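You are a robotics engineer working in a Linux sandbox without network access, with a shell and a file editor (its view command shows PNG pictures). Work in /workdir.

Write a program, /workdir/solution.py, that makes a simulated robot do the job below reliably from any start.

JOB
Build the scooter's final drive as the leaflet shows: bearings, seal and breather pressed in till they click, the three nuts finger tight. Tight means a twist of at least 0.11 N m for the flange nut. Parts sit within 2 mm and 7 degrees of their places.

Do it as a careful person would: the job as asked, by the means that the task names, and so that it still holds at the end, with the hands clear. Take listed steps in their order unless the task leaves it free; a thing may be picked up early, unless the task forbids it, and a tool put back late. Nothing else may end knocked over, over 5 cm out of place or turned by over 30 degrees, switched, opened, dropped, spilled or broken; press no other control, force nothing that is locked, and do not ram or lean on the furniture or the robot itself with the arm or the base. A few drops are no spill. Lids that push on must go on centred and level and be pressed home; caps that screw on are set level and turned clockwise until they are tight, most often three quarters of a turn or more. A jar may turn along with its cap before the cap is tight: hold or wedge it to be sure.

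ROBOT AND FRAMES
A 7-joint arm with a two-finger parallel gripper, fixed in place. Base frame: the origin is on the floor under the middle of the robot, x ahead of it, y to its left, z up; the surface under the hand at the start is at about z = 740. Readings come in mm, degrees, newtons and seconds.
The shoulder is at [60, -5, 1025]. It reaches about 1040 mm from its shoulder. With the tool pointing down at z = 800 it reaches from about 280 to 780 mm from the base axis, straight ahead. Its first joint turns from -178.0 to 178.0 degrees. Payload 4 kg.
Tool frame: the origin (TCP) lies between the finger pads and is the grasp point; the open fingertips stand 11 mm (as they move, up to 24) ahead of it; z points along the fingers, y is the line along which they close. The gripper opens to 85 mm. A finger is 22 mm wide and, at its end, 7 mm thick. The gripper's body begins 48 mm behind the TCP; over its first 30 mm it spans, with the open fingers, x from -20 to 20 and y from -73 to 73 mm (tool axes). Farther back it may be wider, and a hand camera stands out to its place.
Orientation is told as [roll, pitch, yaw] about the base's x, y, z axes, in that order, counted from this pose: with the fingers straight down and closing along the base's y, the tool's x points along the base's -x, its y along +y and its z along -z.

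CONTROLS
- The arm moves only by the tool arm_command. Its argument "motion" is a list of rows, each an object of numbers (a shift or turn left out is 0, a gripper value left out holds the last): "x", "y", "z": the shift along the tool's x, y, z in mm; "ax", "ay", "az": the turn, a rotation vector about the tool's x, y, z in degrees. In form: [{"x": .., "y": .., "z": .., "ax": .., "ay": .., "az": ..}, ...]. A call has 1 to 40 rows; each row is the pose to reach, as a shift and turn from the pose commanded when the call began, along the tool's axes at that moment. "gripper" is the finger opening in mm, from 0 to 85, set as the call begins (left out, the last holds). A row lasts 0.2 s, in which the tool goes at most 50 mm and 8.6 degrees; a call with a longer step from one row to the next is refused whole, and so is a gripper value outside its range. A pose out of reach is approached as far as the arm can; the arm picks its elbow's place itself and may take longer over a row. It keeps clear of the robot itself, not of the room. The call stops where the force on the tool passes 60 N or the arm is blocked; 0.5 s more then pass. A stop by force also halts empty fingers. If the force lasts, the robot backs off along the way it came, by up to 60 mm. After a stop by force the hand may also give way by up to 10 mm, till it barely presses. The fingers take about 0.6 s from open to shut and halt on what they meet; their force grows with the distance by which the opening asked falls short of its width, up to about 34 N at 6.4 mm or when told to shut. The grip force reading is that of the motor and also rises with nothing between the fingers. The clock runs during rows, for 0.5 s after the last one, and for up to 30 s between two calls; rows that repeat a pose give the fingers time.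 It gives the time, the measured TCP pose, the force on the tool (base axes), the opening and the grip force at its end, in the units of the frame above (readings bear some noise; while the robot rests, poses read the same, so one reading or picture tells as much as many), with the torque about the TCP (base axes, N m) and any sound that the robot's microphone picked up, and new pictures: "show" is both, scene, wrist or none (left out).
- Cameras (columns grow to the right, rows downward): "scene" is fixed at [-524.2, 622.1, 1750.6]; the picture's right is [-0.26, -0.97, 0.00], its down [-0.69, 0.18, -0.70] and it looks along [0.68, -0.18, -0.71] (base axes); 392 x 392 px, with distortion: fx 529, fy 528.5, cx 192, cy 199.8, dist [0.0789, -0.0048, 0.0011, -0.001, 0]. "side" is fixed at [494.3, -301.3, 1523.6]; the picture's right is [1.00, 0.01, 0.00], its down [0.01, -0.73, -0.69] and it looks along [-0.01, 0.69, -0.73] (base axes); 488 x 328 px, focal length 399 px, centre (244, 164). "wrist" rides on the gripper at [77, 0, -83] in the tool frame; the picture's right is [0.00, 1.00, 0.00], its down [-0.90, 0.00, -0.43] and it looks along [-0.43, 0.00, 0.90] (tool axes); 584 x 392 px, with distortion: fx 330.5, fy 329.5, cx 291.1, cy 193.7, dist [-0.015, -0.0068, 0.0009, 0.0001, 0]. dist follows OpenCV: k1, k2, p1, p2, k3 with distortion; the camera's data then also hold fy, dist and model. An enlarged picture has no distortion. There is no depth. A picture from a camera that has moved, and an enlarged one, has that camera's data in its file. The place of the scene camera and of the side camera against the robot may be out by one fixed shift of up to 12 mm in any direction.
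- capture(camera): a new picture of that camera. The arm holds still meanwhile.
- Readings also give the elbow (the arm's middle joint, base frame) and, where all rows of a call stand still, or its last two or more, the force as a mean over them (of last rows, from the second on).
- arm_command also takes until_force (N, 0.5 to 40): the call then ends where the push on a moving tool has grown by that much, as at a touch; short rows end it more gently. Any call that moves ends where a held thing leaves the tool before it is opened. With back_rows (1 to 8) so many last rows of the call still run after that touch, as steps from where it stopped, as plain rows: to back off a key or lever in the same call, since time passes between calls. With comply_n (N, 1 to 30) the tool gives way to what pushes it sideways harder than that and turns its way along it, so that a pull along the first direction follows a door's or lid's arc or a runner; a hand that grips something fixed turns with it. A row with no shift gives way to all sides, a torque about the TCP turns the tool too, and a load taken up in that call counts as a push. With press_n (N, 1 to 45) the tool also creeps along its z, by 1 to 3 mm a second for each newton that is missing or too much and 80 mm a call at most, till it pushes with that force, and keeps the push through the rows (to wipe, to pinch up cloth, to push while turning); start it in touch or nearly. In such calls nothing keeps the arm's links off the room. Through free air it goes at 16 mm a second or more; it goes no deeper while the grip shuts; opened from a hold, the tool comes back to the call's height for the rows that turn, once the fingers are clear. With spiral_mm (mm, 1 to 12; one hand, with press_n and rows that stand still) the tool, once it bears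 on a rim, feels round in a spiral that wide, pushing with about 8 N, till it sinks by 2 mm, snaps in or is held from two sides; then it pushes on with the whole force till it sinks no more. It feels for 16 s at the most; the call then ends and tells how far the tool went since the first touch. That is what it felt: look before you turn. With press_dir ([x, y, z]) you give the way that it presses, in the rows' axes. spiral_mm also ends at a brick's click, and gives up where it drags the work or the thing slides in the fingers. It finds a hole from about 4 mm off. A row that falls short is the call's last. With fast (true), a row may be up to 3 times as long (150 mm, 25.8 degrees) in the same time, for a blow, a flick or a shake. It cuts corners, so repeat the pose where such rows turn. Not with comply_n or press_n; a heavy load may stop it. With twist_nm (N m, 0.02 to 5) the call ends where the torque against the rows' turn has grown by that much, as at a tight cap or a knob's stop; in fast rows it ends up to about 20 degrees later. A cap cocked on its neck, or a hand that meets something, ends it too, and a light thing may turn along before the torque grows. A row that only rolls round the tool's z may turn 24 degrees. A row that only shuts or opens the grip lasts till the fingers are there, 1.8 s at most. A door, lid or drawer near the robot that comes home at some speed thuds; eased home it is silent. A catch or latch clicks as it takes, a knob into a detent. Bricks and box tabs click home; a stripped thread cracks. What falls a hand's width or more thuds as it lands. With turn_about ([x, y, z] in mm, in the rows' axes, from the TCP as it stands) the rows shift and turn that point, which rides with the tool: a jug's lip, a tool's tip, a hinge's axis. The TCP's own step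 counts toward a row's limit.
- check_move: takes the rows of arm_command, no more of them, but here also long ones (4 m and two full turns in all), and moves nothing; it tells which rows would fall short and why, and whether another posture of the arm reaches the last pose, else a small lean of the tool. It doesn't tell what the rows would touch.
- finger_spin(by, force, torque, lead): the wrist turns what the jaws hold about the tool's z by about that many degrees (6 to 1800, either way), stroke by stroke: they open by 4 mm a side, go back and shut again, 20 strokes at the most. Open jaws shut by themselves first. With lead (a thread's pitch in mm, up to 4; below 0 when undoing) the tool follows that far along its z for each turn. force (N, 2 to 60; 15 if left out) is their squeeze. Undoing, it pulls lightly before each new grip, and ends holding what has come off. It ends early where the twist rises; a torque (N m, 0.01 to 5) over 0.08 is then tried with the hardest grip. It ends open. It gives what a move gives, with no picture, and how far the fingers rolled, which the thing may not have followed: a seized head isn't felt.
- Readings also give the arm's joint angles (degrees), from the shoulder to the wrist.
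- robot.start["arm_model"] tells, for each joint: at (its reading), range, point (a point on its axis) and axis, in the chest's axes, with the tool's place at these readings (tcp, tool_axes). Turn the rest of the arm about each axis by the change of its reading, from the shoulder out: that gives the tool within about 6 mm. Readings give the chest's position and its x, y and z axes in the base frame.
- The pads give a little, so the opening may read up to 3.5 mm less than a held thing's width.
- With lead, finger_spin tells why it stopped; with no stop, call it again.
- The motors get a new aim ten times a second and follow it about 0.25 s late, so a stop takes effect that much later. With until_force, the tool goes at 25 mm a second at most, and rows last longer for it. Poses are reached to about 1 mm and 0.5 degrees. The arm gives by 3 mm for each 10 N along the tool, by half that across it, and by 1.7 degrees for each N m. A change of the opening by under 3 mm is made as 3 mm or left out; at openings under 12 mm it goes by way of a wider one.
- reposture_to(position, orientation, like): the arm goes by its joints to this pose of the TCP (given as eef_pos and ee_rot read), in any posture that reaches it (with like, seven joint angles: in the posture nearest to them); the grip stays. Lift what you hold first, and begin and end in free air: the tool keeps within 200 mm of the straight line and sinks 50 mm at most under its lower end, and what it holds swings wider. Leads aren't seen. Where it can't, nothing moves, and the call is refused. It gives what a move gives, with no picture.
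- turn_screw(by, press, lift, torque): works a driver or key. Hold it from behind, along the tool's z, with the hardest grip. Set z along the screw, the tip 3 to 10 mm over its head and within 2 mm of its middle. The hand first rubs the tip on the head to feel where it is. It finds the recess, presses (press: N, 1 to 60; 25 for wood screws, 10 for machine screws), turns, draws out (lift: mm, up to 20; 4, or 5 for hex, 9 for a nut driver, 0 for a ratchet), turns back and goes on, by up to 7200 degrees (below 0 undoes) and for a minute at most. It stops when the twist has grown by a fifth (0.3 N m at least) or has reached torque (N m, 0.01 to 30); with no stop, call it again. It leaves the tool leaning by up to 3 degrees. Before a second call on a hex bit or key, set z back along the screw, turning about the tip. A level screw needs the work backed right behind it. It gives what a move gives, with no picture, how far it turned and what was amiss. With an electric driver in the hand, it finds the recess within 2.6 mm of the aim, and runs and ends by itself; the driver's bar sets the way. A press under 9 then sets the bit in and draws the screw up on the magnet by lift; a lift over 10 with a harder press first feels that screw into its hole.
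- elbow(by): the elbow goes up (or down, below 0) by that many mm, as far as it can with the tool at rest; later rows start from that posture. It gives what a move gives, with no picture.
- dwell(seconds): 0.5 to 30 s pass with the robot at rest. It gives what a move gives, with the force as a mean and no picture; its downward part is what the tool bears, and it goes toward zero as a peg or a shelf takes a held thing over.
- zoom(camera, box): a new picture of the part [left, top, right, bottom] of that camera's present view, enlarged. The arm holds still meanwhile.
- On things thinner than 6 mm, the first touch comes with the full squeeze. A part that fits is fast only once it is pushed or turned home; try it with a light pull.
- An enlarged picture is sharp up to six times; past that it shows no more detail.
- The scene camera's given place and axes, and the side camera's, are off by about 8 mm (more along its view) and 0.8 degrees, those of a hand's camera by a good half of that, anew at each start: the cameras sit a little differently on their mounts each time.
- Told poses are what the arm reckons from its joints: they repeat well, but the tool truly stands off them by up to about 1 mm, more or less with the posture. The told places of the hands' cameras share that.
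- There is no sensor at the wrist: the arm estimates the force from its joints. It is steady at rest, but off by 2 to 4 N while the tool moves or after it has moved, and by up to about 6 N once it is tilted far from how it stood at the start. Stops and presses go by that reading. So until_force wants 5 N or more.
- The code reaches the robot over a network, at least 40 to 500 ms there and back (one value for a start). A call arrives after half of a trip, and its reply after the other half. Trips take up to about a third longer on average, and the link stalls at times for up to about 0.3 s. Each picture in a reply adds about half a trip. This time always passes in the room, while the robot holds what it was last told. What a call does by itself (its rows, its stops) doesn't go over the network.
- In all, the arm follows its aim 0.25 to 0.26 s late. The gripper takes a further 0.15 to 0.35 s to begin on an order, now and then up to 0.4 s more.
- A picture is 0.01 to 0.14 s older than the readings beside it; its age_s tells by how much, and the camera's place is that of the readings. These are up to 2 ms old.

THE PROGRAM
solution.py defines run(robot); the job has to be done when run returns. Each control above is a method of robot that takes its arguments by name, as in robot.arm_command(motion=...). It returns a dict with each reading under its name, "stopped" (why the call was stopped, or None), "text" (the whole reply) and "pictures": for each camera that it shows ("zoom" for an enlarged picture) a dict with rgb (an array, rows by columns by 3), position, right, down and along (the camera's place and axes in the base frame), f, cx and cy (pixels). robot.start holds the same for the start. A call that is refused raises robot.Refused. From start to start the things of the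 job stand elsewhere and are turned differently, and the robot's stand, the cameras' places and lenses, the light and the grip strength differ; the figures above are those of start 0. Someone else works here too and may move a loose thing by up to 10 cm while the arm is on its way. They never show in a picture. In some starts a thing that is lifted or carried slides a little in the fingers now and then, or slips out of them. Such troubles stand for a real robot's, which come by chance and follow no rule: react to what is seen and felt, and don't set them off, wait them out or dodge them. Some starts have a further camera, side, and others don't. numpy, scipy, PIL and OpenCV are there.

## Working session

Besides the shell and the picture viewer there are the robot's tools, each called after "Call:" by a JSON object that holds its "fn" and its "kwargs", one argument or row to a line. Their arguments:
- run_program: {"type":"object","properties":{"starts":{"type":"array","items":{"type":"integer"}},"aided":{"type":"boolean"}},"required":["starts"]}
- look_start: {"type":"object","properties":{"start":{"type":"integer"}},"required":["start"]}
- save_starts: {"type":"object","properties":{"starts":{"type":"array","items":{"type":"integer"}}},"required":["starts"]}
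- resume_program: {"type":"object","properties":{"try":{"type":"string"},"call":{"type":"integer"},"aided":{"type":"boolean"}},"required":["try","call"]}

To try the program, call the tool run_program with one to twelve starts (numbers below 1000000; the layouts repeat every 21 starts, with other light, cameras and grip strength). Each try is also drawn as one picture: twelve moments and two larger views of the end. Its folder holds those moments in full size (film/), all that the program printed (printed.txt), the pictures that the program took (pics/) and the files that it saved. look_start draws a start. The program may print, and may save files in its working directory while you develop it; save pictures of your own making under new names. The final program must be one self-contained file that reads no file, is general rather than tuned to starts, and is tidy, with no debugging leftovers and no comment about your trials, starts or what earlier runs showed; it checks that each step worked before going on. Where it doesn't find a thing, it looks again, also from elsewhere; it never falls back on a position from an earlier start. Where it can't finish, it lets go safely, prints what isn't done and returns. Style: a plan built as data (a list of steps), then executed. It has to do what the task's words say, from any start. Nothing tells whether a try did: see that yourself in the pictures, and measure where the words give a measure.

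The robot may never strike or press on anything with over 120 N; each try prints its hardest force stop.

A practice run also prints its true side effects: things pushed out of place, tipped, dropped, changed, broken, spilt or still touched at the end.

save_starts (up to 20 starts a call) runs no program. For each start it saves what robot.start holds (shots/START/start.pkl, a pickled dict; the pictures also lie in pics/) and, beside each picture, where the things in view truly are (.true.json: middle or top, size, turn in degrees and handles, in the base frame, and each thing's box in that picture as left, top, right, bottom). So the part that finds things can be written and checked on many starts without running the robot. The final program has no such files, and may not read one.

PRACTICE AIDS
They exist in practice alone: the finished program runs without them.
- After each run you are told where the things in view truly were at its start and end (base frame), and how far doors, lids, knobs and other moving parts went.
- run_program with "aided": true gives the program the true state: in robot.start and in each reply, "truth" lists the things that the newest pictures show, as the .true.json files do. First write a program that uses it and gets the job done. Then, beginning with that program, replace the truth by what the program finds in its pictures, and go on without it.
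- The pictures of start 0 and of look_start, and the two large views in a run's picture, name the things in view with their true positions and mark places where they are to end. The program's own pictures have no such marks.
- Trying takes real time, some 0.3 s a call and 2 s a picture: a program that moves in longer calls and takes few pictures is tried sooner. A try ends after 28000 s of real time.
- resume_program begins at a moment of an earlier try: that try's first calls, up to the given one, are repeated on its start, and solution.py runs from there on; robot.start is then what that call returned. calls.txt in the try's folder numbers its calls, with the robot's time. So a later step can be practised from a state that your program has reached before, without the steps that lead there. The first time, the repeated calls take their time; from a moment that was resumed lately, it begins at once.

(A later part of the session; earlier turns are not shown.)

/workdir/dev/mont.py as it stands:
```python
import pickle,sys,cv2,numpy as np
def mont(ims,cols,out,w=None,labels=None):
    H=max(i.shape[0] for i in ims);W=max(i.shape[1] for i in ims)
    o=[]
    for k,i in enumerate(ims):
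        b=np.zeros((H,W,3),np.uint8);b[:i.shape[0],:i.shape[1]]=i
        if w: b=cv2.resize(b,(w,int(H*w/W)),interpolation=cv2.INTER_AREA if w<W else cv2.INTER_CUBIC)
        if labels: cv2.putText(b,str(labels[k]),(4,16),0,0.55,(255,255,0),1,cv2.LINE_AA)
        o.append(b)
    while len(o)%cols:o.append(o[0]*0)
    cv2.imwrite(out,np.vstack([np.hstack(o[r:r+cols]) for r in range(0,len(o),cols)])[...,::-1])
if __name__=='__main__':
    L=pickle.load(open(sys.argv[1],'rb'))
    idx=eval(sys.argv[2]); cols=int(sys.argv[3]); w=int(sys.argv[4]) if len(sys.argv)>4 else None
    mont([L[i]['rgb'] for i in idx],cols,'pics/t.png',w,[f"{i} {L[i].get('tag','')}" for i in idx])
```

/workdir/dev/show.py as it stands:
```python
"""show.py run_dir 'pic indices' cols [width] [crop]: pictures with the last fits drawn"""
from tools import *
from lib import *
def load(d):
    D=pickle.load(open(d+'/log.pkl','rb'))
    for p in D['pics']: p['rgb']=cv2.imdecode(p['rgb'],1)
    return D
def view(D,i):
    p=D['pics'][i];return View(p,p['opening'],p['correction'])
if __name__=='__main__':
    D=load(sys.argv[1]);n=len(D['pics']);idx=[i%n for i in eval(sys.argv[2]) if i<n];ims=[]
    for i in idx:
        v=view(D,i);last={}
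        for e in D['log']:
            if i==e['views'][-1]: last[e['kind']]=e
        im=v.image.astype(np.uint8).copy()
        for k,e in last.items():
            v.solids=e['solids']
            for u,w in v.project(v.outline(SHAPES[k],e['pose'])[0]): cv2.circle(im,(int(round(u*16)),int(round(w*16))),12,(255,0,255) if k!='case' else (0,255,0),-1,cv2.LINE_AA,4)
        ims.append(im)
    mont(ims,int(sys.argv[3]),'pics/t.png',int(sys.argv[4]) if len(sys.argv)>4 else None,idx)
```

```bash
cd /workdir && cat dev/vision.py
```

```text
import colorsys

import cv2
import numpy as np
from numpy.linalg import inv, norm
from scipy.spatial.transform import Rotation

# ---------------------------------------------------------------- poses (4 x 4, mm, degrees)

UP = np.array([0.0, 0.0, 1.0])
FINGERS_DOWN = np.diag([-1.0, 1.0, -1.0, 1.0])


def pose_of(position=(0, 0, 0), yaw=0.0, pitch=0.0, roll=0.0):
    pose = np.eye(4)
    pose[:3, :3] = Rotation.from_euler("xyz", [roll, pitch, yaw], degrees=True).as_matrix()
    pose[:3, 3] = position
    return pose


def hand_pose(position, yaw, pitch=0.0, roll=0.0):
    return pose_of(position, yaw, pitch, roll) @ FINGERS_DOWN


def hand_angles(pose):
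    """Yaw, pitch and roll of the hand."""
    return Rotation.from_matrix((pose @ FINGERS_DOWN)[:3, :3]).as_euler("xyz", degrees=True)[::-1]


def apply(pose, points):
    return np.asarray(points, float) @ pose[:3, :3].T + pose[:3, 3]


def shifted(pose, shift):
    return pose_of(shift) @ pose


def nudged(pose, step):
    """The pose shifted by step[:3] and turned about its own origin by step[3:], in outer axes."""
    out = shifted(pose, step[:3])
    out[:3, :3] = Rotation.from_rotvec(step[3:], degrees=True).as_matrix() @ pose[:3, :3]
    return out


def yaw_of(pose):
    return np.degrees(np.arctan2(pose[1, 0], pose[0, 0]))


def tilt_of(pose):
    return np.degrees(np.arccos(np.clip(pose[2, 2], -1, 1)))


def wrap(angle, period=360.0):
    return (angle + period / 2) % period - period / 2


def heading(angle):
    angle = np.radians(angle)
    return np.stack([np.cos(angle), np.sin(angle), 0 * angle], -1)


def unit(vectors):
    return vectors / np.maximum(norm(vectors, axis=-1, keepdims=True), 1e-9)


# ---------------------------------------------------------------- what the parts look like
# An edge is a row (point, tangent); a solid is an upright tube (x, y, inner r, outer r, foot, top).

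def loop(corners, z, spacing=2.0):
    """Edge points along a closed polygon at height z."""
    corners = np.asarray(corners, float)[:, :2]
    sides = np.roll(corners, -1, 0) - corners
    ends = np.cumsum(norm(sides, axis=1))
    count = max(20, int(ends[-1] / spacing))
    way = (np.arange(count) + 0.5) * ends[-1] / count
    side = np.searchsorted(ends, way)
    along = unit(sides[side])
    points = corners[side] + sides[side] - along * (ends[side] - way)[:, None]
    return np.column_stack([points, np.full(count, z), along, np.zeros(count)])


def ring(radius, z, centre=(0, 0)):
    return loop(radius * heading(np.arange(0, 360, 2.0))[:, :2] + centre, z)


def teeth(count, z):
    """The outline of a module 2 gear with a tooth on its x axis."""
    flank = [(-2.5, 1.9), (-1.0, 1.72), (0.0, 1.42), (1.0, 1.0), (2.0, 0.45)]
    if count < 20:
        flank = [(-2.5, 1.3), (-1.0, 1.5), (0.0, 1.42), (1.0, 1.05), (2.0, 0.4)]
    profile = [(r, -w) for r, w in flank] + flank[::-1]
    return loop([(count + r) * heading(360 * k / count + np.degrees(w / (count + r)))
                 for k in range(count) for r, w in profile], z, 1.3)


SHAFT_X = {"input": -42.0, "counter": -2.0, "output": 42.0}
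STUDS = [(-74.0, 0.0), (64.0, 41.0), (64.0, -41.0)]
DOWEL_HOLES = [(-24.0, 37.0), (10.0, -43.0)]
NIPPLE = (-36.0, 0.0)
LOBES = np.array([(-42.0, 28.0), (-2.0, 40.5), (42.0, 44.0)])
NORMALS = heading(np.arange(0, 360, 2.0))[:, :2]
SUPPORT = NORMALS[:, :1] * LOBES[:, 0] + LOBES[:, 1]


def housing(inset, z, spacing=2.5):
    """The outline shared by case, gasket and cover, drawn in by inset."""
    lobe = LOBES[SUPPORT.argmax(1)]
    return loop(NORMALS * (lobe[:, 1:] - inset) + lobe[:, :1] * (1, 0), z, spacing)


def depth_in_housing(edges):
    return (SUPPORT.max(1) - edges[:, :2] @ NORMALS.T).min(1)


def flange(z, insets, stud_lug, dowel_lug):
    """Housing outlines with the five lugs on them."""
    lugs = [(c, stud_lug) for c in STUDS] + [(c, dowel_lug) for c in DOWEL_HOLES]
    band = np.vstack([housing(inset, z) for inset in insets])
    free = np.all([norm(band[:, :2] - c, axis=1) > r for c, r in lugs], 0)
    bows = np.vstack([ring(r, z, c) for c, r in lugs])
    return np.vstack([band[free], bows[depth_in_housing(bows) < insets[0]]])


def tubes(*sections, at=((0, 0),)):
    return [(*centre, *section) for centre in at for section in sections]


def blocked(points, eye, solids):
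    """Which points are hidden from an eye above by upright solids."""
    if not len(solids) or not len(points):
        return np.zeros(len(points), bool)
    slope = ((eye - points) / (eye[2] - points[:, 2:]))[:, None, :2]
    swept = np.vstack([points[:, :2], points[:, :2] + slope[:, 0] * (solids[:, 5].max() - points[:, 2:])])
    solids = solids[((solids[:, :2] + solids[:, 3:4] > swept.min(0))
                     & (solids[:, :2] - solids[:, 3:4] < swept.max(0))).all(1) & (solids[:, 5] > points[:, 2].min())]
    low = np.maximum(solids[:, 4] - points[:, 2:], 0.5)
    high = solids[:, 5] - points[:, 2:]
    start = points[:, None, :2] - solids[:, :2]
    nearest = -(start * slope).sum(2) / np.maximum((slope * slope).sum(2), 1e-9)
    first, last, least = (norm(start + slope * rise[..., None], axis=2)
                          for rise in (low, high, np.clip(nearest, low, high)))
    return ((high > low) & (least < solids[:, 3] - 0.05)
            & (np.maximum(first, last) > solids[:, 2] + 0.05)).any(1)


class Shape:
    """Sharp edges, solids, smooth barrels (solids seen by their outline) and a patch of colour.

    period is the turn after which the shape looks the same again, 0 for a round one."""

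    def __init__(self, edges, solids, colour, patch, barrels=(), period=0.0, usual=0.9):
        self.edges = np.vstack(edges)
        self.barrels = np.array(barrels, float).reshape(-1, 6)
        self.solids = np.vstack([np.array(solids, float).reshape(-1, 6), self.barrels])
        self.colour, self.patch, self.period, self.usual = colour, patch[:, :3], period, usual
        self.height = self.solids[:, 5].max()
        self.radius = (norm(self.solids[:, :2], axis=1) + self.solids[:, 3]).max()
        skin = np.vstack([self.edges[:, :3]] + [
            radius * heading(np.arange(0, 360, min(90, 170 / radius))) + (x, y, z)
            for x, y, _, radius, foot, top in self.solids for z in np.arange(top, foot, -10)])
        self.skin = skin[np.unique(np.round(skin / 3), axis=0, return_index=True)[1]]

    def solids_at(self, pose):
        out = self.solids.copy()
        middle = apply(pose, np.column_stack([out[:, :2], out[:, 4:].mean(1)]))
        out[:, 4:] += (middle[:, 2] - out[:, 4:].mean(1))[:, None]
        out[:, :2] = middle[:, :2]
        return out

    def outline(self, pose, eye):
        """Points and tangents of the edges that face the eye."""
        eye = apply(inv(pose), eye)
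        edges = [self.edges]
        for x, y, _, radius, foot, top in self.barrels:
            sight = eye[:2] - (x, y)
            if norm(sight) > 2.5 * radius:
                z = np.arange(foot + 1, top - 0.5, 2.0)
                for sign in (1, -1):
                    angle = np.degrees(np.arctan2(sight[1], sight[0])
                                       + sign * np.arccos(radius / norm(sight)))
                    points = radius * heading(angle) + (x, y, 0) + np.outer(z, UP)
                    edges.append(np.hstack([points, np.tile(UP, (len(z), 1))]))
        edges = np.vstack(edges)
        edges = edges[~blocked(edges[:, :3], eye, self.solids)]
        return apply(pose, edges[:, :3]), edges[:, 3:] @ pose[:3, :3].T


def gear(count, hub, colour):
    return Shape([teeth(count, 10), ring(count - 6, 10), ring(11.4, hub - 0.3), ring(8.65, hub),
                  ring(7.65, hub - 1)],
                 tubes((count - 6, count - 2.5, 0, 10), (count - 2.5, count + 2, 0, 0.1),
                       (7.65, count - 2.5, 0, 7), (7.65, 11.4, 0, hub - 1)),
                 colour, ring(count - 4.3, 10), period=360 / count, usual=0.75)


def lugs(stud, dowel):
    return tubes(stud, at=STUDS) + tubes(dowel, at=DOWEL_HOLES)


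def slab(inset, foot, top):
    return [(x, 0, 0, np.interp(x, *LOBES.T) - inset, foot, top) for x in np.linspace(-42, 42, 9)]


def leaflet():
    """An A3 board that leans back along x from its foot."""
    slant = pose_of((0, 0, 5), pitch=-60)
    border = loop([(0, -210), (0, 210), (297, 210), (297, -210)], 0, 6)
    border = np.hstack([apply(slant, border[:, :3]), border[:, 3:] @ slant[:3, :3].T])
    shape = Shape([border], tubes((0, 1, 0, 1), at=[(0, 210)]), "steel", border, period=360)
    shape.skin = apply(slant, np.stack(np.meshgrid(range(0, 300, 8), range(-210, 211, 10), 0), -1).reshape(-1, 3))
    return shape


SEATS = [(x, 0.0) for x in SHAFT_X.values()]
SHAPES = {
    "leaflet": leaflet(),
    "case": Shape(
        [flange(28, (0, 6), 10, 8.5), loop([(-100, -65), (100, -65), (100, 65), (-100, 65)], 11.2, 6)]
        + [ring(r, 23.1, c) for c in SEATS for r in (17.65, 19.9)]
        + [ring(4.25, 28, c) for c in DOWEL_HOLES] + [ring(3, 86, c) for c in STUDS],
        tubes((0, 3, 11, 28), at=housing(3, 0, 5)[:, :2]) + tubes((17.65, 19.9, 11, 23.1), at=SEATS)
        + lugs((0, 10, 11, 28), (4.25, 8.5, 11, 28)) + slab(0, 11, 16),
        "steel", housing(3, 28), barrels=tubes((0, 4, 28, 85), at=STUDS), period=360),
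    "bearing": Shape(
        [ring(17.45, 9.8), ring(17.45, 1.2), ring(14.6, 10.8), ring(10.3, 10.8), ring(7.7, 10.4)],
        tubes((7.7, 17.45, 0, 9.8), (8.5, 16.5, 0, 11)), "warm", ring(12.5, 10.6)),
    "countershaft": Shape(
        [teeth(12, 24.5), ring(5.35, 50.5), ring(7.35, 48.5)],
        tubes((0, 7.35, 0, 12), (0, 10, 12, 24.5), (0, 5.35, 48.5, 50.5)), "dark", ring(3, 50.5),
        barrels=tubes((0, 7.35, 24.5, 48.5)), period=30, usual=0.55),
    "output shaft": Shape(
        [ring(9.5, 13), ring(5.6, 80.5), ring(7.35, 78.5), ring(7.35, 13)],
        tubes((0, 7.35, 0, 10.5), (0, 9.5, 10.5, 13), (0, 5.6, 78.5, 80.5)), "steel", ring(3, 80.5),
        barrels=tubes((0, 7.35, 13, 78.5)), usual=0.75),
    "input shaft": Shape(
        [teeth(12, 35), ring(5.35, 50), ring(7.35, 48)],
        tubes((0, 7.35, 0, 10), (0, 9.25, 10, 22), (0, 10, 22, 35), (0, 5.35, 48, 50)),
        "warm", ring(3, 50), barrels=tubes((0, 7.35, 35, 48)), period=30, usual=0.65),
    "large gear": gear(32, 20, "dark"),
    "small gear": gear(28, 16, "steel"),
    "collar": Shape(
        [ring(11, 8.8), ring(11, 0.2), ring(8.5, 9), ring(7.7, 8.2), ring(7.7, 0.8)],
        tubes((7.7, 11, 0, 8.2), (8.5, 10.8, 0, 9)), "warm", ring(9.7, 9)),
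    "washer": Shape(
        [ring(14, 2), ring(7.7, 2)], tubes((7.7, 14, 0, 2)), "steel", ring(11, 2)),
    "dowel": Shape(
        [ring(2.7, 22), ring(4, 20.7)], tubes((0, 2.7, 0, 22)), "steel", ring(1.3, 22),
        barrels=tubes((0, 4, 1, 20.7)), usual=0.75),
    "gasket": Shape(
        [flange(1.5, (0, 6), 10, 8.5)] + [ring(4.8, 1.5, c) for c in STUDS + DOWEL_HOLES],
        tubes((0, 3, 0, 1.5), at=housing(3, 0, 5)[:, :2]) + lugs((4.8, 10, 0, 1.5), (4.8, 8.5, 0, 1.5)),
        "green", housing(3, 1.5), period=360),
    "cover": Shape(
        [flange(42.5, (2,), 9.5, 0), ring(9.5, 60), ring(11, 58.5), ring(17.8, 45.6, SEATS[2]),
         ring(15.05, 45.8, SEATS[2]), ring(7.85, 42.3, SEATS[2]), ring(3.8, 50.3, NIPPLE)]
        + [ring(4.7, 42.5, c) for c in STUDS],
        slab(2, 0, 42.5) + slab(0, 0, 12) + lugs((4.7, 9.5, 0, 42.5), (4.5, 8.5, 0, 12))
        + tubes((0, 11, 42.5, 58.5), (0, 9.5, 42.5, 60)) + tubes((0, 3.8, 42.5, 50.3), at=[NIPPLE])
        + tubes((14.3, 17.8, 42.5, 45.6), at=SEATS[2:]),
        "steel", housing(9, 42.5), period=360),
    "nut": Shape(
        [loop(8.05 * heading(np.arange(0, 360, 60)), 12, 1.2), ring(4.4, 12), ring(9, 1.5)],
        tubes((4.4, 7.2, 0, 12), (4.4, 9, 0, 1.5)), "warm", ring(5.8, 12), period=60),
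    "seal": Shape(
        [ring(14, 6.5), ring(14, 0.5), ring(8.7, 7), ring(7.6, 5.9), ring(7.6, 1)],
        tubes((7.6, 14, 0, 5.9), (8.7, 13.5, 0, 7)), "dark", ring(11.2, 7)),
    "breather": Shape(
        [ring(5.5, 15), ring(7.5, 13), ring(7.5, 0.3)], tubes((0, 5.5, 0, 15)), "red", ring(3, 15),
        barrels=tubes((0, 7.5, 0, 13))),
}

# ---------------------------------------------------------------- the hand and its camera

MOUNT = np.array([[0, -0.9026, -0.4305, 77], [1, 0, 0, 0], [0, -0.4305, 0.9026, -84], [0, 0, 0, 1]])


def tip_reach(opening):
    """How far the fingertips stand ahead of the TCP."""
    return float(np.interp(opening, [0, 20, 30, 40, 60, 85], [24, 24, 23.6, 22.6, 18.6, 11]))


def finger_boxes(opening):
    """Boxes round the pad, its backing and the links of the finger on the tool's +y side."""
    inner, tip = opening / 2, tip_reach(opening)
    return np.array([[(-11, inner, tip - 38), (11, inner + 7.5, tip)],
                     [(-11, inner + 7, tip - 45), (11, inner + 15, tip - 8)],
                     [(-19, inner + 6, -48), (19, min(inner + 40, 73), tip - 38)]], float)


def edge_field(image, blur):
    """Doubled-angle edge direction at each pixel; its length goes to 1 on a clear edge."""
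    smooth = cv2.GaussianBlur(image, (0, 0), blur)
    gx, gy = (cv2.Sobel(smooth, -1, *order, scale=0.125) for order in ((1, 0), (0, 1)))
    xx, yy, xy = (gx * gx).sum(2), (gy * gy).sum(2), (gx * gy).sum(2)
    floor = max(4 * float(np.median(xx + yy)), (2.5 / blur) ** 2)
    return np.dstack([xx - yy, 2 * xy]) / (xx + yy + floor)[..., None]


def doubled(tangents):
    """What edge_field reads on an edge with these image tangents."""
    x, y = unit(tangents).T
    return np.stack([y * y - x * x, -2 * x * y], 1)


def sample(image, pixels):
    pixels = np.asarray(pixels, np.float32)
    return cv2.remap(image, pixels[..., 0], pixels[..., 1], cv2.INTER_LINEAR)


class View:
    """An undistorted picture of the hand camera, with the poses at which it was taken."""

    def __init__(self, picture, opening, correction):
        axes = np.column_stack([picture[key] for key in ("right", "down", "along")])
        self.told = pose_of(picture["position"])
        self.told[:3, :3] = Rotation.from_matrix(axes).as_matrix()
        self.hand = self.told @ inv(MOUNT)
        self.camera = self.told @ correction
        self.focal, self.centre = picture["f"], np.array([picture["cx"], picture["cy"]])
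        self.image = np.asarray(picture["rgb"], np.float32)
        self.smooth = cv2.GaussianBlur(self.image, (0, 0), 0.9)
        self.fingers = [box * (1, side, 1) for box in finger_boxes(opening) for side in (1, -1)]
        self.solids = np.zeros((0, 6))
        self.fields = {}

    @property
    def eye(self):
        return self.camera[:3, 3]

    def project(self, points):
        local = (points - self.eye) @ self.camera[:3, :3]
        return local[..., :2] / np.maximum(local[..., 2:], 1) * self.focal + self.centre

    def scale(self, point):
        """Pixels per mm at a point."""
        return self.focal / max((point - self.eye) @ self.camera[:3, 2], 1)

    def field(self, blur):
        blur = max(0.8, round(blur * 2) / 2)
        if blur not in self.fields:
            self.fields[blur] = edge_field(self.image, blur)
        return self.fields[blur]

    def shows(self, points):
        """Which points are in the picture, and behind neither the fingers nor the known solids."""
        pixels = self.project(points)
        clear = ((pixels > 3) & (pixels < np.array(self.image.shape[1::-1]) - 4)).all(1)
        to_hand = inv(self.hand)
        local = apply(to_hand, points)
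        sight = apply(to_hand, self.eye) - local + 1e-9
        for box in self.fingers:
            crossings = (box[:, None] - local) / sight
            enter, leave = crossings.min(0).max(1), crossings.max(0).min(1)
            clear &= (enter > leave) | (leave < 0)
        return clear & ~blocked(points, self.eye, self.solids)

    def ground(self, z, pitch):
        """Corner and size, in cells of that pitch, of the patch of a level plane that is in view."""
        corners = np.array([(0, 0), (0, 1), (1, 0), (1, 1)]) * self.image.shape[1::-1]
        rays = np.column_stack([(corners - self.centre) / self.focal, np.ones(4)]) @ self.camera[:3, :3].T
        spots = self.eye[:2] + np.clip(rays[:, :2] / -rays[:, 2:] * (self.eye[2] - z), -330, 330)
        return spots.min(0), tuple(int(n) for n in np.ptp(spots, axis=0) / pitch + 1)

    def plan(self, z, origin, size, pitch):
        """The two channels of the edge field as seen from straight above the plane at height z."""
        if (z, pitch, *origin) not in self.fields:
            lens = np.array([[self.focal, 0, self.centre[0]], [0, self.focal, self.centre[1]], [0, 0, 1]])
            cells = np.column_stack([pitch * np.eye(3)[:, :2], np.array([*origin, z]) - self.eye])
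            free = np.full(self.image.shape[:2], 255, np.uint8)
            for box in self.fingers:
                corners = np.stack(np.meshgrid(*box.T), -1).reshape(-1, 3)
                cv2.fillConvexPoly(free, cv2.convexHull(self.project(apply(self.hand, corners)).astype(np.int32)), 0)
            blur = 0.35 * pitch * self.focal / (self.eye[2] - z)
            image, free = (cv2.warpPerspective(layer, lens @ self.camera[:3, :3].T @ cells, size,
                                               flags=cv2.INTER_LINEAR | cv2.WARP_INVERSE_MAP)
                           for layer in (cv2.GaussianBlur(self.image, (0, 0), blur), free))
            field = edge_field(image, 0.7) * (cv2.erode(free, np.ones((5, 5))) > 250)[..., None]
            self.fields[(z, pitch, *origin)] = cv2.split(field)
        return self.fields[(z, pitch, *origin)]

    def has_colour(self, shape, pose):
        """Whether the shape's patch shows in its colour."""
        patch = apply(pose, shape.patch)
        around = apply(pose, ring(shape.radius + 6, 0)[:, :3])
        seen = [points[self.shows(points)] for points in (patch, around)]
        if min(map(len, seen)) < 4:
            return False
        inside, outside = (np.median(sample(self.smooth, self.project(points)[None])[0], 0) for points in seen)
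        hue, saturation, value = colorsys.rgb_to_hsv(*inside)
        hue = wrap(360 * hue)
        return {"warm": saturation > 0.22 and 12 < hue < 65,
                "red": saturation > 0.35 and -25 < hue < 14,
                "green": saturation > 0.18 and 80 < hue < 170,
                "steel": saturation < 0.25 and value > 90 and inside[0] > 1.1 * outside[0],
                "dark": saturation < 0.3 and value < 215}[shape.colour]

    def share(self, shape, pose):
        """How much of the shape's outline is in view."""
        return self.shows(shape.outline(pose, self.eye)[0]).mean()

    def outline(self, shape, pose):
        points, tangents = shape.outline(pose, self.eye)
        shown = self.shows(points)
        return points[shown], tangents[shown]

    def match(self, shape, pose, shifts=np.zeros((1, 3)), blur=0.3, most=1000):
        """How well the shape's edges lie on the picture's, from 0 to 1, for each shift of it."""
        points, tangents = self.outline(shape, pose)
        if len(points) < 12:
            return np.zeros(len(shifts))
        every = len(points) // most + 1
        points, tangents = points[::every], tangents[::every]
        wanted = doubled(self.project(points + 0.1 * tangents) - self.project(points))
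        field = self.field(blur * self.scale(pose[:3, 3]))
        return (sample(field, self.project(points + shifts[:, None])) * wanted).sum(2).mean(1)

    def edge_gaps(self, shape, pose, reach):
        """Outline points, their normals across the line of sight, and the way to the nearest edge."""
        points, tangents = self.outline(shape, pose)
        if len(points) < 12:
            return np.zeros((0, 3)), np.zeros((0, 3)), np.zeros(0)
        normals = unit(np.cross(tangents, points - self.eye))
        step = 0.5 / self.scale(points.mean(0))
        reach = max(reach, 4 * step)
        ways = np.arange(-reach - 2 * step, reach + 2.5 * step, step)
        across = points[:, None] + normals[:, None] * ways[:, None]
        profile = sum(sample(self.smooth, self.project(across + tangents[:, None] * step * k))
                      for k in (-2, 0, 2)) / 3
        slope, ways = norm(profile[:, 2:] - profile[:, :-2], axis=2), ways[2:-2]
        before, here, after = slope[:, :-2], slope[:, 1:-1], slope[:, 2:]
        worth = np.minimum(here, 14) * np.exp(-(ways / reach) ** 2) * (here >= before) * (here > after)
        best = np.arange(len(points)), worth.argmax(1)
        bend = np.minimum(before[best] - 2 * here[best] + after[best], -1e-6)
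        gaps = ways[best[1]] + step * 0.5 * (before[best] - after[best]) / bend
        found = worth[best] > 1.5
        return points[found], normals[found], gaps[found]


def scan(view, shape, pose, reach, turn=0.0, axes=np.eye(3)[:2], step=0.5):
    """The best match of the shape within reach (mm, along two axes) and turn (degrees) of a pose."""
    step = max(step, reach / 24)
    ticks = np.arange(-round(reach / step), round(reach / step) + 1) * step
    shifts = np.stack(np.meshgrid(ticks, ticks), -1).reshape(-1, 2) @ axes
    turn, notch = min(turn, shape.period / 2), np.degrees(1.3 * step / shape.radius)
    best = (-1.0, pose)
    for angle in np.linspace(-turn, turn, 2 * int(np.ceil(turn / notch)) + 1):
        turned = pose @ pose_of(yaw=angle)
        scores = view.match(shape, turned, shifts, 0.6 * step, 250)
        if scores.max() > best[0]:
            best = scores.max(), shifted(turned, shifts[scores.argmax()])
    return best[1]


def leverage(points, normals, pivot):
    """How far each point goes along its normal for a shift and a turn (degrees) about the pivot."""
    return np.hstack([normals, np.radians(np.cross(points - pivot, normals))])


def robust_step(rows, gaps, reach, drift, spread):
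    """The step that closes the gaps, outliers aside, while drift + step stays within spread."""
    hold = (0.6 / np.maximum(spread, 1e-4)) ** 2
    step = np.zeros(len(spread))
    for _ in range(8):
        weights = 1 / (1 + ((gaps - rows @ step) / max(reach / 4, 0.1)) ** 2)
        step = np.linalg.solve(rows.T @ (rows * weights[:, None]) + np.diag(hold),
                               rows.T @ (weights * gaps) - hold * drift)
    return step


def fit(views, shape, pose, spread, axes=np.eye(3), reaches=(1.2, 0.8, 0.5, 0.4)):
    """Draw the shape onto the pictures' edges; spread is how far each of six ways may give."""
    frame, drift = np.kron(np.eye(2), axes), np.zeros(6)
    for reach in reaches:
        points, normals, gaps = (np.concatenate(parts) for parts in
                                 zip(*(view.edge_gaps(shape, pose, reach) for view in views)))
        step = robust_step(leverage(points, normals, pose[:3, 3]) @ frame, gaps, reach, drift,
                           np.array(spread, float))
        pose, drift = nudged(pose, frame @ step), drift + step
    return pose


def calibrate(views, pose):
    """The camera's true pose on its mount, and the case's pose, from several views of the case."""
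    shape, correction, drift = SHAPES["case"], np.eye(4), np.zeros(12)
    spread = np.array([20, 20, 0.5, 0, 0, 10, 5, 5, 5, 1, 1, 1], float)
    seen = [fit([view], shape, scan(view, shape, pose, 16, 2), (9, 9, 9, 1, 1, 5), reaches=(3, 2, 1, 0.6))
            for view in views]
    for reach in (None, None, 0.8, 0.5, 0.4):
        rows, gaps = [], []
        for view, alone in zip(views, seen):
            if reach is None:
                view.camera = view.told
                points, normals, gap = view.edge_gaps(shape, alone, 0.6)
                on_edge = points + normals * gap[:, None]
                carry = view.told @ correction @ inv(view.told)
                points, normals = apply(pose @ inv(alone), points), normals @ carry[:3, :3].T
                gap = ((apply(carry, on_edge) - points) * normals).sum(1)
            view.camera = view.told @ correction
            if reach is not None:
                points, normals, gap = view.edge_gaps(shape, pose, reach)
            rows.append(np.hstack([leverage(points, normals, pose[:3, 3]),
                                   -leverage(points, normals, view.eye) @ np.kron(np.eye(2), view.told[:3, :3])]))
            gaps.append(gap)
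        step = robust_step(np.vstack(rows), np.concatenate(gaps), reach or 6, drift, spread)
        pose, correction, drift = nudged(pose, step[:6]), nudged(correction, step[6:]), drift + step
    for view in views:
        view.camera = view.told @ correction
    return correction, pose


def peaks(view, shape, floor, count, taken=()):
    """The poses, anywhere in the picture but on taken ground, at which the shape's top edges fit best."""
    pitch, least_share = (2.5, 0.2) if shape.radius > 50 else (1.0, 0.1)
    origin, size = view.ground(floor, pitch)
    points, tangents = shape.outline(np.eye(4), 1e5 * UP)
    levels = np.round(points[:, 2] / 4)
    layers = [levels == level for level in np.unique(levels)
              if (level or shape.height < 3) and (levels == level).mean() > least_share]
    total = np.sum(layers)
    fields = [view.plan(floor + round(points[layer, 2].mean()), origin, size, pitch) for layer in layers]
    half = int(norm(points[np.any(layers, 0), :2], axis=1).max() / pitch) + 2
    turns = int(np.ceil(np.radians(shape.period) * half / 2.5)) or 1
    best, best_yaw = np.zeros(size[::-1], np.float32), np.zeros(size[::-1])
    for yaw in np.arange(turns) * shape.period / turns:
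        turn, score = pose_of(yaw=yaw), 0
        for layer, field in zip(layers, fields):
            kernel = np.zeros((2 * half + 1, 2 * half + 1, 2), np.float32)
            columns, rows = np.round(apply(turn, points[layer])[:, :2] / pitch + half).astype(int).T
            np.add.at(kernel, (rows, columns), doubled(apply(turn, tangents[layer])[:, :2]) / total)
            score = score + sum(cv2.filter2D(field[k], -1, kernel[..., k], borderType=cv2.BORDER_CONSTANT)
                                for k in (0, 1))
        best_yaw[score > best] = yaw
        best = np.maximum(best, score)
    for x, y, _, radius, _, _ in taken:
        cell = (np.array([x, y]) - origin) / pitch
        cv2.circle(best, (int(cell[0]), int(cell[1])), int((radius + 4) / pitch), 0, -1)
    found, top = [], best.max()
    for _ in range(count):
        _, score, _, (column, row) = cv2.minMaxLoc(best)
        if score < max(0.2, 0.5 * top):
            break
        found.append(pose_of((*(origin + pitch * np.array([column, row])), floor), best_yaw[row, column]))
        cv2.circle(best, (column, row), 8, 0, -1)
    return found


def detect(views, shape, floors, count, taken):
    """Up to count poses of the shape, standing on one of the floors, on which the pictures agree."""
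    tried, found = [], []
    for view in views:
        hits = [pose for pose in peaks(view, shape, floors[0], 12, taken) if view.has_colour(shape, pose)]
        for pose in hits[:count + 1]:
            if any(norm(pose[:2, 3] - other[:2, 3]) < 6 for other in tried):
                continue
            pose = scan(view, shape, pose, 2 + shape.radius / 12, 4, step=0.7 + shape.radius / 150)
            pose = fit([view], shape, pose, (2, 2, 0, 0, 0, 3), reaches=(1.5, 1))
            witnesses = [other for other in views if other.share(shape, pose) > 0.6]
            if not witnesses or np.mean([other.has_colour(shape, pose) for other in witnesses]) < 0.5:
                continue
            sight = view.eye - apply(pose, shape.height * UP)
            choices = [fit(witnesses, shape, shifted(pose, sight / sight[2] * (floor - pose[2, 3])),
                           (2, 2, 0, 0, 0, 3), reaches=(1.5, 1)) for floor in floors]
            scores = [np.mean([other.match(shape, choice)[0] for other in witnesses]) for choice in choices]
            found.append((max(scores), choices[int(np.argmax(scores))]))
            if max(scores) > 0.6:
                tried.append(pose)
    kept = []
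    for score, pose in sorted(found, key=lambda entry: -entry[0]):
        if score > 0.55 * shape.usual and all(norm(pose[:2, 3] - other[:2, 3]) > 15 for other in kept):
            kept.append(pose)
    return kept[:count]
```

```bash
cd /workdir && for s in 1 9; do echo ---- $s; sed -n '/=== step 9/,$p' runs/011_start$s/trace.txt | cut -c1-260 | head -50; done; grep -h "sits\|pressed\|short" runs/011_start*/trace.txt | head -60
```

```text
---- 1
=== step 9 washer from call 201
202 arm 17 {'gripper': 70.0} t 339.0 [29.5, -643.7, 876.1] [0.4, 0.1, 87.5] F [-0.5, -1.2, -0.1] w 70.0 0.1 
203 zoom pic 74
   fit washer [74] [  71.1  -688.73  751.94] d [ 0.14 -0.14 -0.  ] yaw 0.0 tilt 0.0 q 0.99
204 arm 6 {'gripper': 37.0} t 341.4 [72.3, -688.2, 792.4] [-0.1, -0.1, 90.0] F [0.2, -0.8, 1.1] w 37.1 0.0 
205 zoom pic 75
   fit washer [75] [  71.56 -689.04  751.94] d [-0.05  0.19 -0.  ] yaw -0.0 tilt 0.0 q 0.99
   fit washer [74, 75] [  71.51 -689.01  751.94] d [-0.05  0.03 -0.  ] yaw 0.0 tilt 0.0 q 0.99
   fit washer [74, 75] [  71.72 -684.34  745.04] d [0.14 0.23 0.  ] yaw 0.0 tilt 0.0 q 0.91
   fit washer [74, 75] [  71.42 -682.23  740.84] d [-0.18 -0.37  0.  ] yaw -0.0 tilt 0.0 q 0.57
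   fit washer [75] [  71.56 -689.05  751.94] d [ 0.05 -0.04 -0.  ] yaw 0.0 tilt 0.0 q 0.99
206 arm 3 {'until_force': 7} t 343.5 [72.2, -689.4, 773.5] [-0.1, -0.1, 90.0] F [-0.5, -1.3, 0.5] w 37.1 0.0 
207 zoom pic 76
   fit washer [76] [  71.56 -689.16  751.94] d [ 0.01 -0.11 -0.  ] yaw 0.1 tilt 0.0 q 0.99
208 arm 3 {'gripper': 0.0} t 345.6 [72.4, -690.2, 776.5] [-0.2, 0.1, 90.0] F [0.1, 0.0, 5.0] w 0.0 26.4 
# washer the fingers missed the washer
209 arm 6 {'gripper': 70.0} t 347.6 [29.0, -643.6, 875.7] [-0.1, -0.3, 87.3] F [-1.0, -1.7, 0.8] w 70.4 0.2 
210 zoom pic 77
   fit washer [77] [  60.1  -687.94  751.94] d [0.04 0.22 0.  ] yaw 0.1 tilt 0.0 q 0.88
211 arm 6 {'gripper': 37.0} t 349.9 [61.1, -688.3, 792.0] [-0.1, 0.0, 90.1] F [-1.3, -1.5, 0.2] w 37.1 0.1 
212 zoom pic 78
   fit washer [78] [  62.13 -690.17  751.94] d [ 0.02 -0.23 -0.  ] yaw -0.1 tilt 0.0 q 0.48
213 arm 8 {'gripper': 85.0} t 352.8 [27.2, -638.8, 972.6] [0.2, 25.5, 87.0] F [-0.6, -1.0, 0.9] w 85.3 0.0 
214 zoom pic 79
215 arm 3 {'gripper': 85.0} t 354.7 [97.1, -638.9, 971.9] [-0.5, 25.4, 92.8] F [-0.1, -1.3, 2.2] w 85.3 0.1 
216 zoom pic 80
   found [('washer', [62.0, -689.0, 745.0])]
# washer the washer is no longer where it was
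217 arm 5 {'gripper': 70.0} t 356.9 [20.1, -642.4, 875.3] [0.2, 0.2, 86.5] F [0.0, -1.3, 0.6] w 70.4 0.0 
218 zoom pic 81
   fit washer [81] [  61.5  -687.78  745.04] d [-0.32 -0.14  0.  ] yaw -0.0 tilt 0.0 q 0.84
219 arm 6 {'gripper': 37.0} t 359.3 [62.7, -687.3, 784.9] [0.1, -0.1, 89.8] F [-0.4, -1.4, 0.2] w 37.1 0.0 
220 zoom pic 82
   fit washer [82] [  60.16 -684.36  745.04] d [0.16 0.42 0.  ] yaw -0.1 tilt 0.0 q 0.44
221 arm 8 {'gripper': 85.0} t 362.2 [25.0, -639.4, 972.1] [-0.3, 25.2, 86.8] F [-0.3, -1.0, 0.9] w 85.3 0.0 
222 zoom pic 83
223 arm 3 {'gripper': 85.0} t 363.9 [96.3, -639.1, 971.0] [0.2, 25.5, 93.4] F [-0.2, -0.7, 1.2] w 85.3 0.1 
224 zoom pic 84
   found [('washer', [62.0, -688.0, 745.0])]
# washer the washer is no longer where it was
225 arm 5 {'gripper': 70.0} t 366.2 [20.5, -641.7, 875.0] [-0.2, 0.0, 86.3] F [0.0, -1.0, 1.3] w 70.4 0.0 
226 zoom pic 85
   fit washer [85] [  61.51 -687.49  745.04] d [-0.27 -0.03 -0.  ] yaw 0.0 tilt 0.0 q 0.83
227 arm 6 {'gripper': 37.0} t 368.5 [62.7, -688.2, 784.8] [-0.2, 0.0, 89.9] F [-0.4, -1.6, 0.9] w 37.1 0.1 
228 zoom pic 86
   fit washer [86] [  60.34 -684.86  745.04] d [ 0.32  0.13 -0.  ] yaw 0.1 tilt 0.0 q 0.47
229 arm 8 {'gripper': 85.0} t 371.6 [25.1, -638.6, 971.4] [-0.1, 25.6, 86.8] F [-0.9, -0.3, 0.5] w 85.3 0.0 
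230 zoom pic 87
231 arm 3 {'gripper': 85.0} t 373.3 [96.1, -638.5, 971.3] [0.4, 25.1, 93.4] F [-1.7, -0.5, 1.9] w 85.3 0.2 
232 zoom pic 88
---- 9
=== step 9 washer from call 210
211 arm 20 {'gripper': 70.0} t 407.4 [747.1, 50.5, 874.1] [-0.1, 5.1, -175.8] F [0.3, -1.9, 1.2] w 70.0 0.0 
212 arm 1 {'gripper': 70.0} t 408.5 [747.1, 50.5, 874.2] [-0.1, 5.0, -175.9] F [1.5, -1.5, 1.3] w 70.0 0.0 
213 zoom pic 77
   fit washer [77] [792.77  99.22 751.71] d [-0.08 -0.07 -0.  ] yaw -0.0 tilt 0.0 q 0.98
214 arm 6 {'gripper': 37.0} t 411.5 [791.8, 100.3, 792.2] [0.1, 9.2, -165.2] F [1.7, -0.1, 0.3] w 36.7 0.0 
215 zoom pic 78
   fit washer [78] [793.16  99.69 751.71] d [-0.11 -0.03 -0.  ] yaw -0.0 tilt 0.0 q 0.99
   fit washer [77, 78] [793.1   99.65 751.71] d [-0.05 -0.05 -0.  ] yaw -0.0 tilt 0.0 q 0.99
   fit washer [77, 78] [790.25  98.43 744.81] d [-0.24 -0.19  0.  ] yaw -0.0 tilt 0.0 q 0.93
   fit washer [77, 78] [789.18  98.05 740.61] d [ 0.32  0.08 -0.  ] yaw -0.0 tilt 0.0 q 0.57
   fit washer [78] [793.16  99.69 751.71] d [ 0.05  0.04 -0.  ] yaw -0.0 tilt 0.0 q 0.99
216 arm 3 {'until_force': 7} t 414.2 [792.9, 99.1, 774.9] [0.1, 8.7, -164.7] F [0.9, -1.5, 0.3] w 36.7 0.0 
217 zoom pic 79
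   fit washer [79] [793.14  99.77 751.71] d [-0.01  0.08 -0.  ] yaw -0.1 tilt 0.0 q 0.99
218 arm 3 {'gripper': 0.0} t 417.1 [793.0, 101.5, 778.7] [-0.1, 9.0, -164.6] F [0.6, 0.8, 4.2] w 1.6 33.5 
# washer the fingers missed the washer
219 arm 6 {'gripper': 70.0} t 419.3 [747.4, 49.4, 871.1] [-0.1, 5.0, -175.9] F [2.6, -0.2, 0.5] w 70.7 0.1 
220 zoom pic 80
   fit washer [80] [791.75  89.81 751.71] d [0.1  0.04 0.  ] yaw -0.4 tilt 0.0 q 0.35
221 arm 5 {'gripper': 85.0} t 422.1 [698.4, 44.0, 970.4] [0.3, 25.3, -176.0] F [1.6, -0.2, 0.0] w 85.1 0.1 
222 zoom pic 81
223 arm 3 {'gripper': 85.0} t 424.4 [690.6, 113.3, 970.8] [0.2, 25.6, -170.1] F [1.3, -0.6, 0.2] w 85.1 0.1 
224 zoom pic 82
   found []
# washer the washer is no longer where it was
225 arm 20 {'gripper': 85.0} t 430.3 [305.5, 530.9, 1111.8] [0.4, 25.6, -114.7] F [0.7, 0.1, 1.0] w 85.1 0.1 
226 zoom pic 83
227 zoom pic 84
228 arm 7 {'gripper': 85.0} t 434.3 [90.0, 585.8, 1112.6] [0.0, 25.7, -93.1] F [0.7, -1.2, 0.3] w 85.1 0.1 
229 zoom pic 85
230 zoom pic 86
231 arm 13 {'gripper': 85.0} t 439.5 [490.3, 401.7, 1110.9] [-0.1, 25.4, -136.6] F [-0.2, -1.2, 1.3] w 85.1 0.0 
232 zoom pic 87
233 zoom pic 88
234 arm 7 {'gripper': 85.0} t 443.5 [607.3, 209.7, 1111.7] [0.1, 25.5, -159.3] F [2.4, -0.7, 0.4] w 85.1 0.0 
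235 zoom pic 89
236 zoom pic 90
237 arm 7 {'gripper': 85.0} t 447.4 [645.9, -10.6, 1112.0] [0.0, 25.5, 179.2] F [1.2, -1.4, 0.3] w 85.1 0.1 
238 zoom pic 91
239 zoom pic 92
   found []
# washer no washer is to be seen
240 arm 18 {'gripper': 85.0} t 454.2 [310.3, 534.2, 1111.4] [0.2, 25.7, -115.4] F [1.3, -0.4, 0.9] w 85.1 0.0 
241 zoom pic 93
242 zoom pic 94
243 arm 7 {'gripper': 85.0} t 458.1 [90.7, 585.8, 1112.1] [0.1, 25.5, -92.8] F [2.2, -1.5, 1.4] w 85.1 0.0 
244 zoom pic 95
245 zoom pic 96
246 arm 13 {'gripper': 85.0} t 463.4 [489.2, 400.2, 1111.2] [-0.1, 25.4, -137.0] F [1.8, -0.2, 0.2] w 85.1 0.0 
# wide-end bearing worth 4.9 short 5.0 [0.1, -1.9, 1.9]
#   sits [42.  -0.  19.2] tilt 0.2 match [0.93]
#   pressed to -0.6
#   sits [42.   0.  16.9] tilt 0.2 match [0.92]
# middle bearing worth 4.4 short 5.4 [-0.4, -2.0, 0.8]
#   sits [-2.  -0.  18.6] tilt 0.1 match [0.93]
#   pressed to -0.7
#   sits [-2.   0.  17.4] tilt 0.1 match [0.94]
# narrow-end bearing worth 4.6 short 10.0 [-0.1, -1.5, 1.5]
#   sits [-42.    0.   18.9] tilt 0.2 match [0.81]
#   pressed to -0.5
#   sits [-42.    0.   17.3] tilt 0.2 match [0.83]
# countershaft worth 5.0 short 1.3 [-0.8, 0.3, 9.5]
#   sits [-2.   0.  16.8] tilt 0.3 match [0.63]
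# output shaft worth 5.0 short -0.0 [0.0, 0.5, 5.6]
#   sits [42.  -0.  17.5] tilt 0.1 match [0.55]
# large gear worth 4.1 short 1.1 [-1.6, 1.3, 5.8]
#   sits [42.   0.  30.6] tilt 0.4 match [0.6]
# collar worth 3.7 short 0.9 [-1.5, -0.3, 6.7]
#   sits [42.   0.  51.6] tilt 0.1 match [0.91]
# input shaft worth 4.7 short -0.1 [-0.9, 0.9, 5.7]
#   sits [-42.    0.   18.1] tilt 0.1 match [0.82]
# small gear worth 3.9 short 1.6 [-1.4, 1.7, 8.1]
#   sits [-2.  0. 42.] tilt 0.2 match [0.81]
# wide-end bearing worth 4.9 short 5.1 [0.1, 0.0, -0.3]
#   sits [42.   0.  18.5] tilt 0.1 match [0.94]
#   pressed to -0.9
#   sits [42.   0.  16.9] tilt 0.1 match [0.92]
# middle bearing worth 4.5 short 4.8 [0.2, 0.3, 0.6]
#   sits [-2.  -0.  18.3] tilt 0.2 match [0.89]
#   pressed to -0.7
#   sits [-2.   0.  16.8] tilt 0.1 match [0.89]
# narrow-end bearing worth 4.8 short 9.8 [-0.2, 0.8, 0.8]
#   sits [-42.   -0.   18.2] tilt 0.1 match [0.9]
#   pressed to -0.8
#   sits [-42.   -0.   17.1] tilt 0.0 match [0.92]
# countershaft worth 5.0 short 1.1 [-1.9, -2.0, 7.7]
#   sits [-2.   0.  17.5] tilt 0.3 match [0.68]
# output shaft worth 5.0 short 0.1 [-0.3, -1.0, 5.6]
#   sits [42.   0.  17.3] tilt 0.4 match [0.54]
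# large gear worth 4.1 short 0.9 [-1.1, -0.6, 6.2]
#   sits [42.   0.  30.5] tilt 0.3 match [0.76]
# collar worth 3.6 short 0.9 [-0.5, -1.6, 7.3]
#   sits [42.  -0.  51.2] tilt 0.1 match [0.92]
# input shaft worth 4.8 short 0.6 [-1.7, -0.8, 5.2]
#   sits [-42.    0.   17.6] tilt 0.2 match [0.77]
# small gear worth 3.9 short 1.3 [-0.9, -0.7, 6.4]
#   sits [-2.   0.  42.9] tilt 0.4 match [0.57]
# wide-end bearing worth 4.7 short 4.8 [-1.9, -0.6, 0.7]
#   sits [42.   0.  18.8] tilt 0.2 match [0.94]
#   pressed to -0.9
#   sits [42.  -0.  17.4] tilt 0.2 match [0.91]
# middle bearing worth 4.7 short 4.7 [-1.4, 0.4, -0.1]
#   sits [-2. -0. 18.] tilt 0.3 match [0.93]
#   pressed to -1.0
#   sits [-2.  -0.  17.2] tilt 0.1 match [0.92]
# narrow-end bearing worth 4.7 short 10.4 [-0.6, 0.6, -1.5]
#   sits [-42.    0.   18.1] tilt 0.1 match [0.92]
#   pressed to -1.0
#   sits [-42.   -0.   16.7] tilt 0.1 match [0.94]
```

```bash
cd /workdir && cat dev/tools.py; cd dev && cd .. && PYTHONPATH=dev python3 dev/show.py runs/011_start1 "[74,75,76,77,78,80]" 3 && ls runs/011_start1 runs/011_start1/film; for s in 3 7; do echo ---- $s; sed -n '/=== step 9/,$p' runs/011_start$s/trace.txt | cut -c1-260 | grep -v "fit w" | head -10; done
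```

```text
import sys,pickle,glob,time;sys.path.insert(0,'/workdir/dev')
import numpy as np,cv2
from mont import mont
np.set_printoptions(precision=2,suppress=True,linewidth=170)
KIND={'gear case on its stand':'case','dark countershaft':'countershaft','long output shaft':'output shaft','golden input shaft':'input shaft','large final gear':'large gear','smaller counter gear':'small gear','bronze collar':'collar','countershaft washer':'washer','case dowel':'dowel','green case gasket':'gasket','gear case cover':'cover','ball bearing':'bearing','flange nut':'nut','oil seal':'seal','red breather cap':'breather','seal':'seal','breather':'breather'}
def overlay(v,items,scale=1,crop=None,r=10):
    im=cv2.resize(v.image.astype(np.uint8),None,fx=scale,fy=scale,interpolation=cv2.INTER_CUBIC)
    allp=[]
    for shape,pose in items:
        P=(v.project(v.outline(shape,pose)[0])+.5)*scale-.5;allp.append(P)
        for u,w in P: cv2.circle(im,(int(round(u*16)),int(round(w*16))),r,(255,0,255),-1,cv2.LINE_AA,4)
    if crop and len(allp[0]):
        P=allp[0];c=(P.min(0)+P.max(0))/2;h=(P.max(0)-P.min(0)).max()/2*1.15+8
        M=np.array([[crop/2/h,0,crop/2-c[0]*crop/2/h],[0,crop/2/h,crop/2-c[1]*crop/2/h]])
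        im=cv2.warpAffine(v.image.astype(np.uint8),M,(crop,crop),flags=cv2.INTER_CUBIC)
        for P in allp:
            for u,w in ((P+.5)/scale-.5)@M[:,:2].T+M[:,2]: cv2.circle(im,(int(round(u*16)),int(round(w*16))),r,(255,0,255),-1,cv2.LINE_AA,4)
    return im
---- 3
=== step 9 washer from call 202
203 arm 14 {'gripper': 70.0} t 342.3 [603.7, 128.2, 872.5] [-0.3, 0.2, -166.8] F [-1.5, 2.3, 1.1] w 70.3 0.0 
204 zoom pic 74
205 arm 6 {'gripper': 37.0} t 345.4 [637.0, 181.2, 792.2] [0.2, -0.1, -164.9] F [0.8, 0.5, -0.2] w 37.1 0.2 
206 zoom pic 75
207 arm 3 {'until_force': 7} t 347.6 [636.5, 180.7, 773.1] [0.2, -0.2, -164.9] F [-1.0, 0.3, 1.1] w 37.1 0.0 
208 zoom pic 76
209 arm 3 {'gripper': 0.0} t 350.0 [636.7, 180.7, 775.5] [0.2, -0.2, -165.4] F [-0.7, -0.5, 1.4] w 0.0 25.9 stopped in row 3: the held thing left the tool; the commanded pose is now the measured one
# washer the fingers missed the washer
210 arm 6 {'gripper': 70.0} t 351.9 [605.4, 127.5, 874.0] [0.1, 0.2, -166.6] F [0.0, 0.2, 0.2] w 70.0 0.0 
---- 7
=== step 9 washer from call 201
202 arm 16 {'gripper': 70.0} t 341.6 [528.2, -429.5, 875.2] [0.1, -0.5, 137.8] F [-0.6, 0.1, -2.1] w 70.3 0.0 
203 zoom pic 74
204 arm 6 {'gripper': 37.0} t 344.0 [589.9, -425.5, 791.8] [0.1, 0.1, 135.1] F [-0.3, -1.5, -2.0] w 37.7 0.0 
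205 zoom pic 75
206 arm 3 {'until_force': 7} t 346.1 [589.9, -426.0, 774.5] [0.1, 0.1, 135.1] F [-0.3, -1.0, 0.5] w 37.7 0.0 
207 zoom pic 76
208 arm 3 {'gripper': 0.0} t 348.4 [590.5, -426.3, 776.2] [0.1, 0.2, 135.1] F [-0.6, -1.9, 2.3] w 0.0 34.6 
# washer the fingers missed the washer
209 arm 6 {'gripper': 70.0} t 350.5 [527.4, -430.0, 875.4] [-0.1, -0.2, 137.6] F [0.0, -0.5, -1.3] w 70.8 0.0 Traceback (most recent call last):
  File "/workdir/dev/show.py", line 2, in <module>
    from tools import *
  File "/workdir/dev/tools.py", line 2, in <module>
    import numpy as np,cv2
ModuleNotFoundError: No module named 'cv2'
```

View /workdir/pics/t.png

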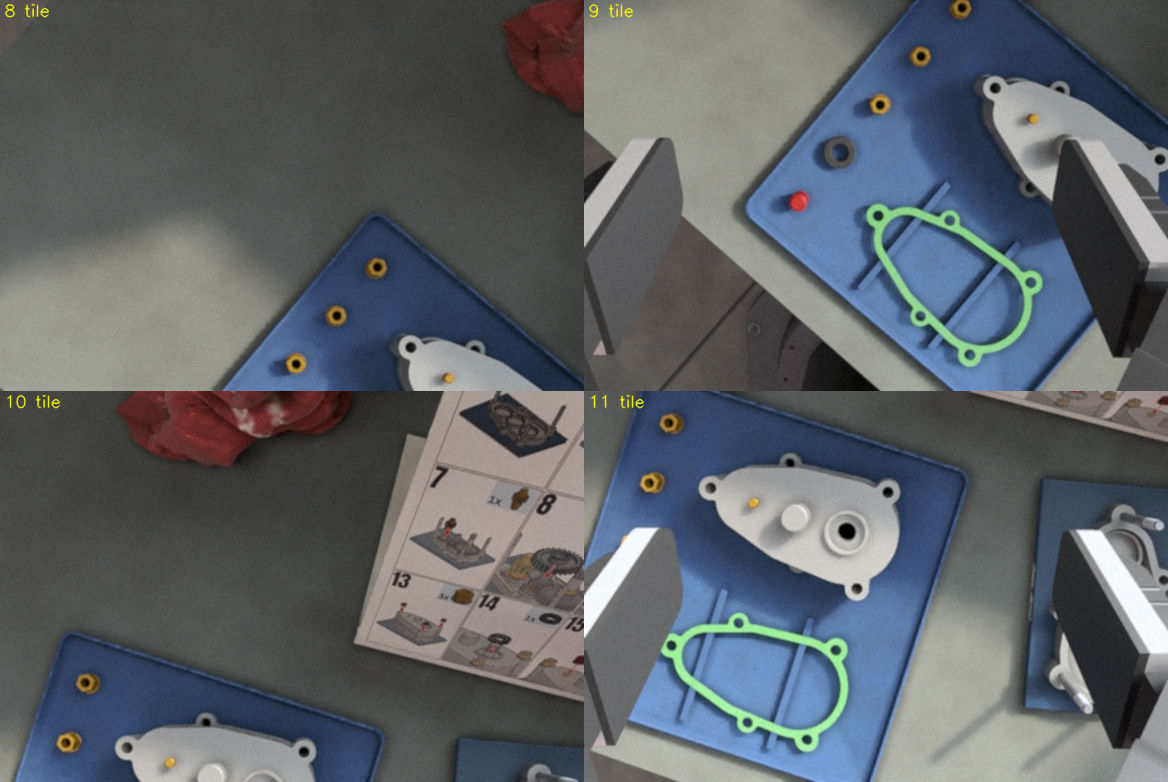

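```bash
cd /workdir && python3 dev/show.py runs/011_start1 "[74,75,76,77,78,80]" 3
```

```text
(no output)
```

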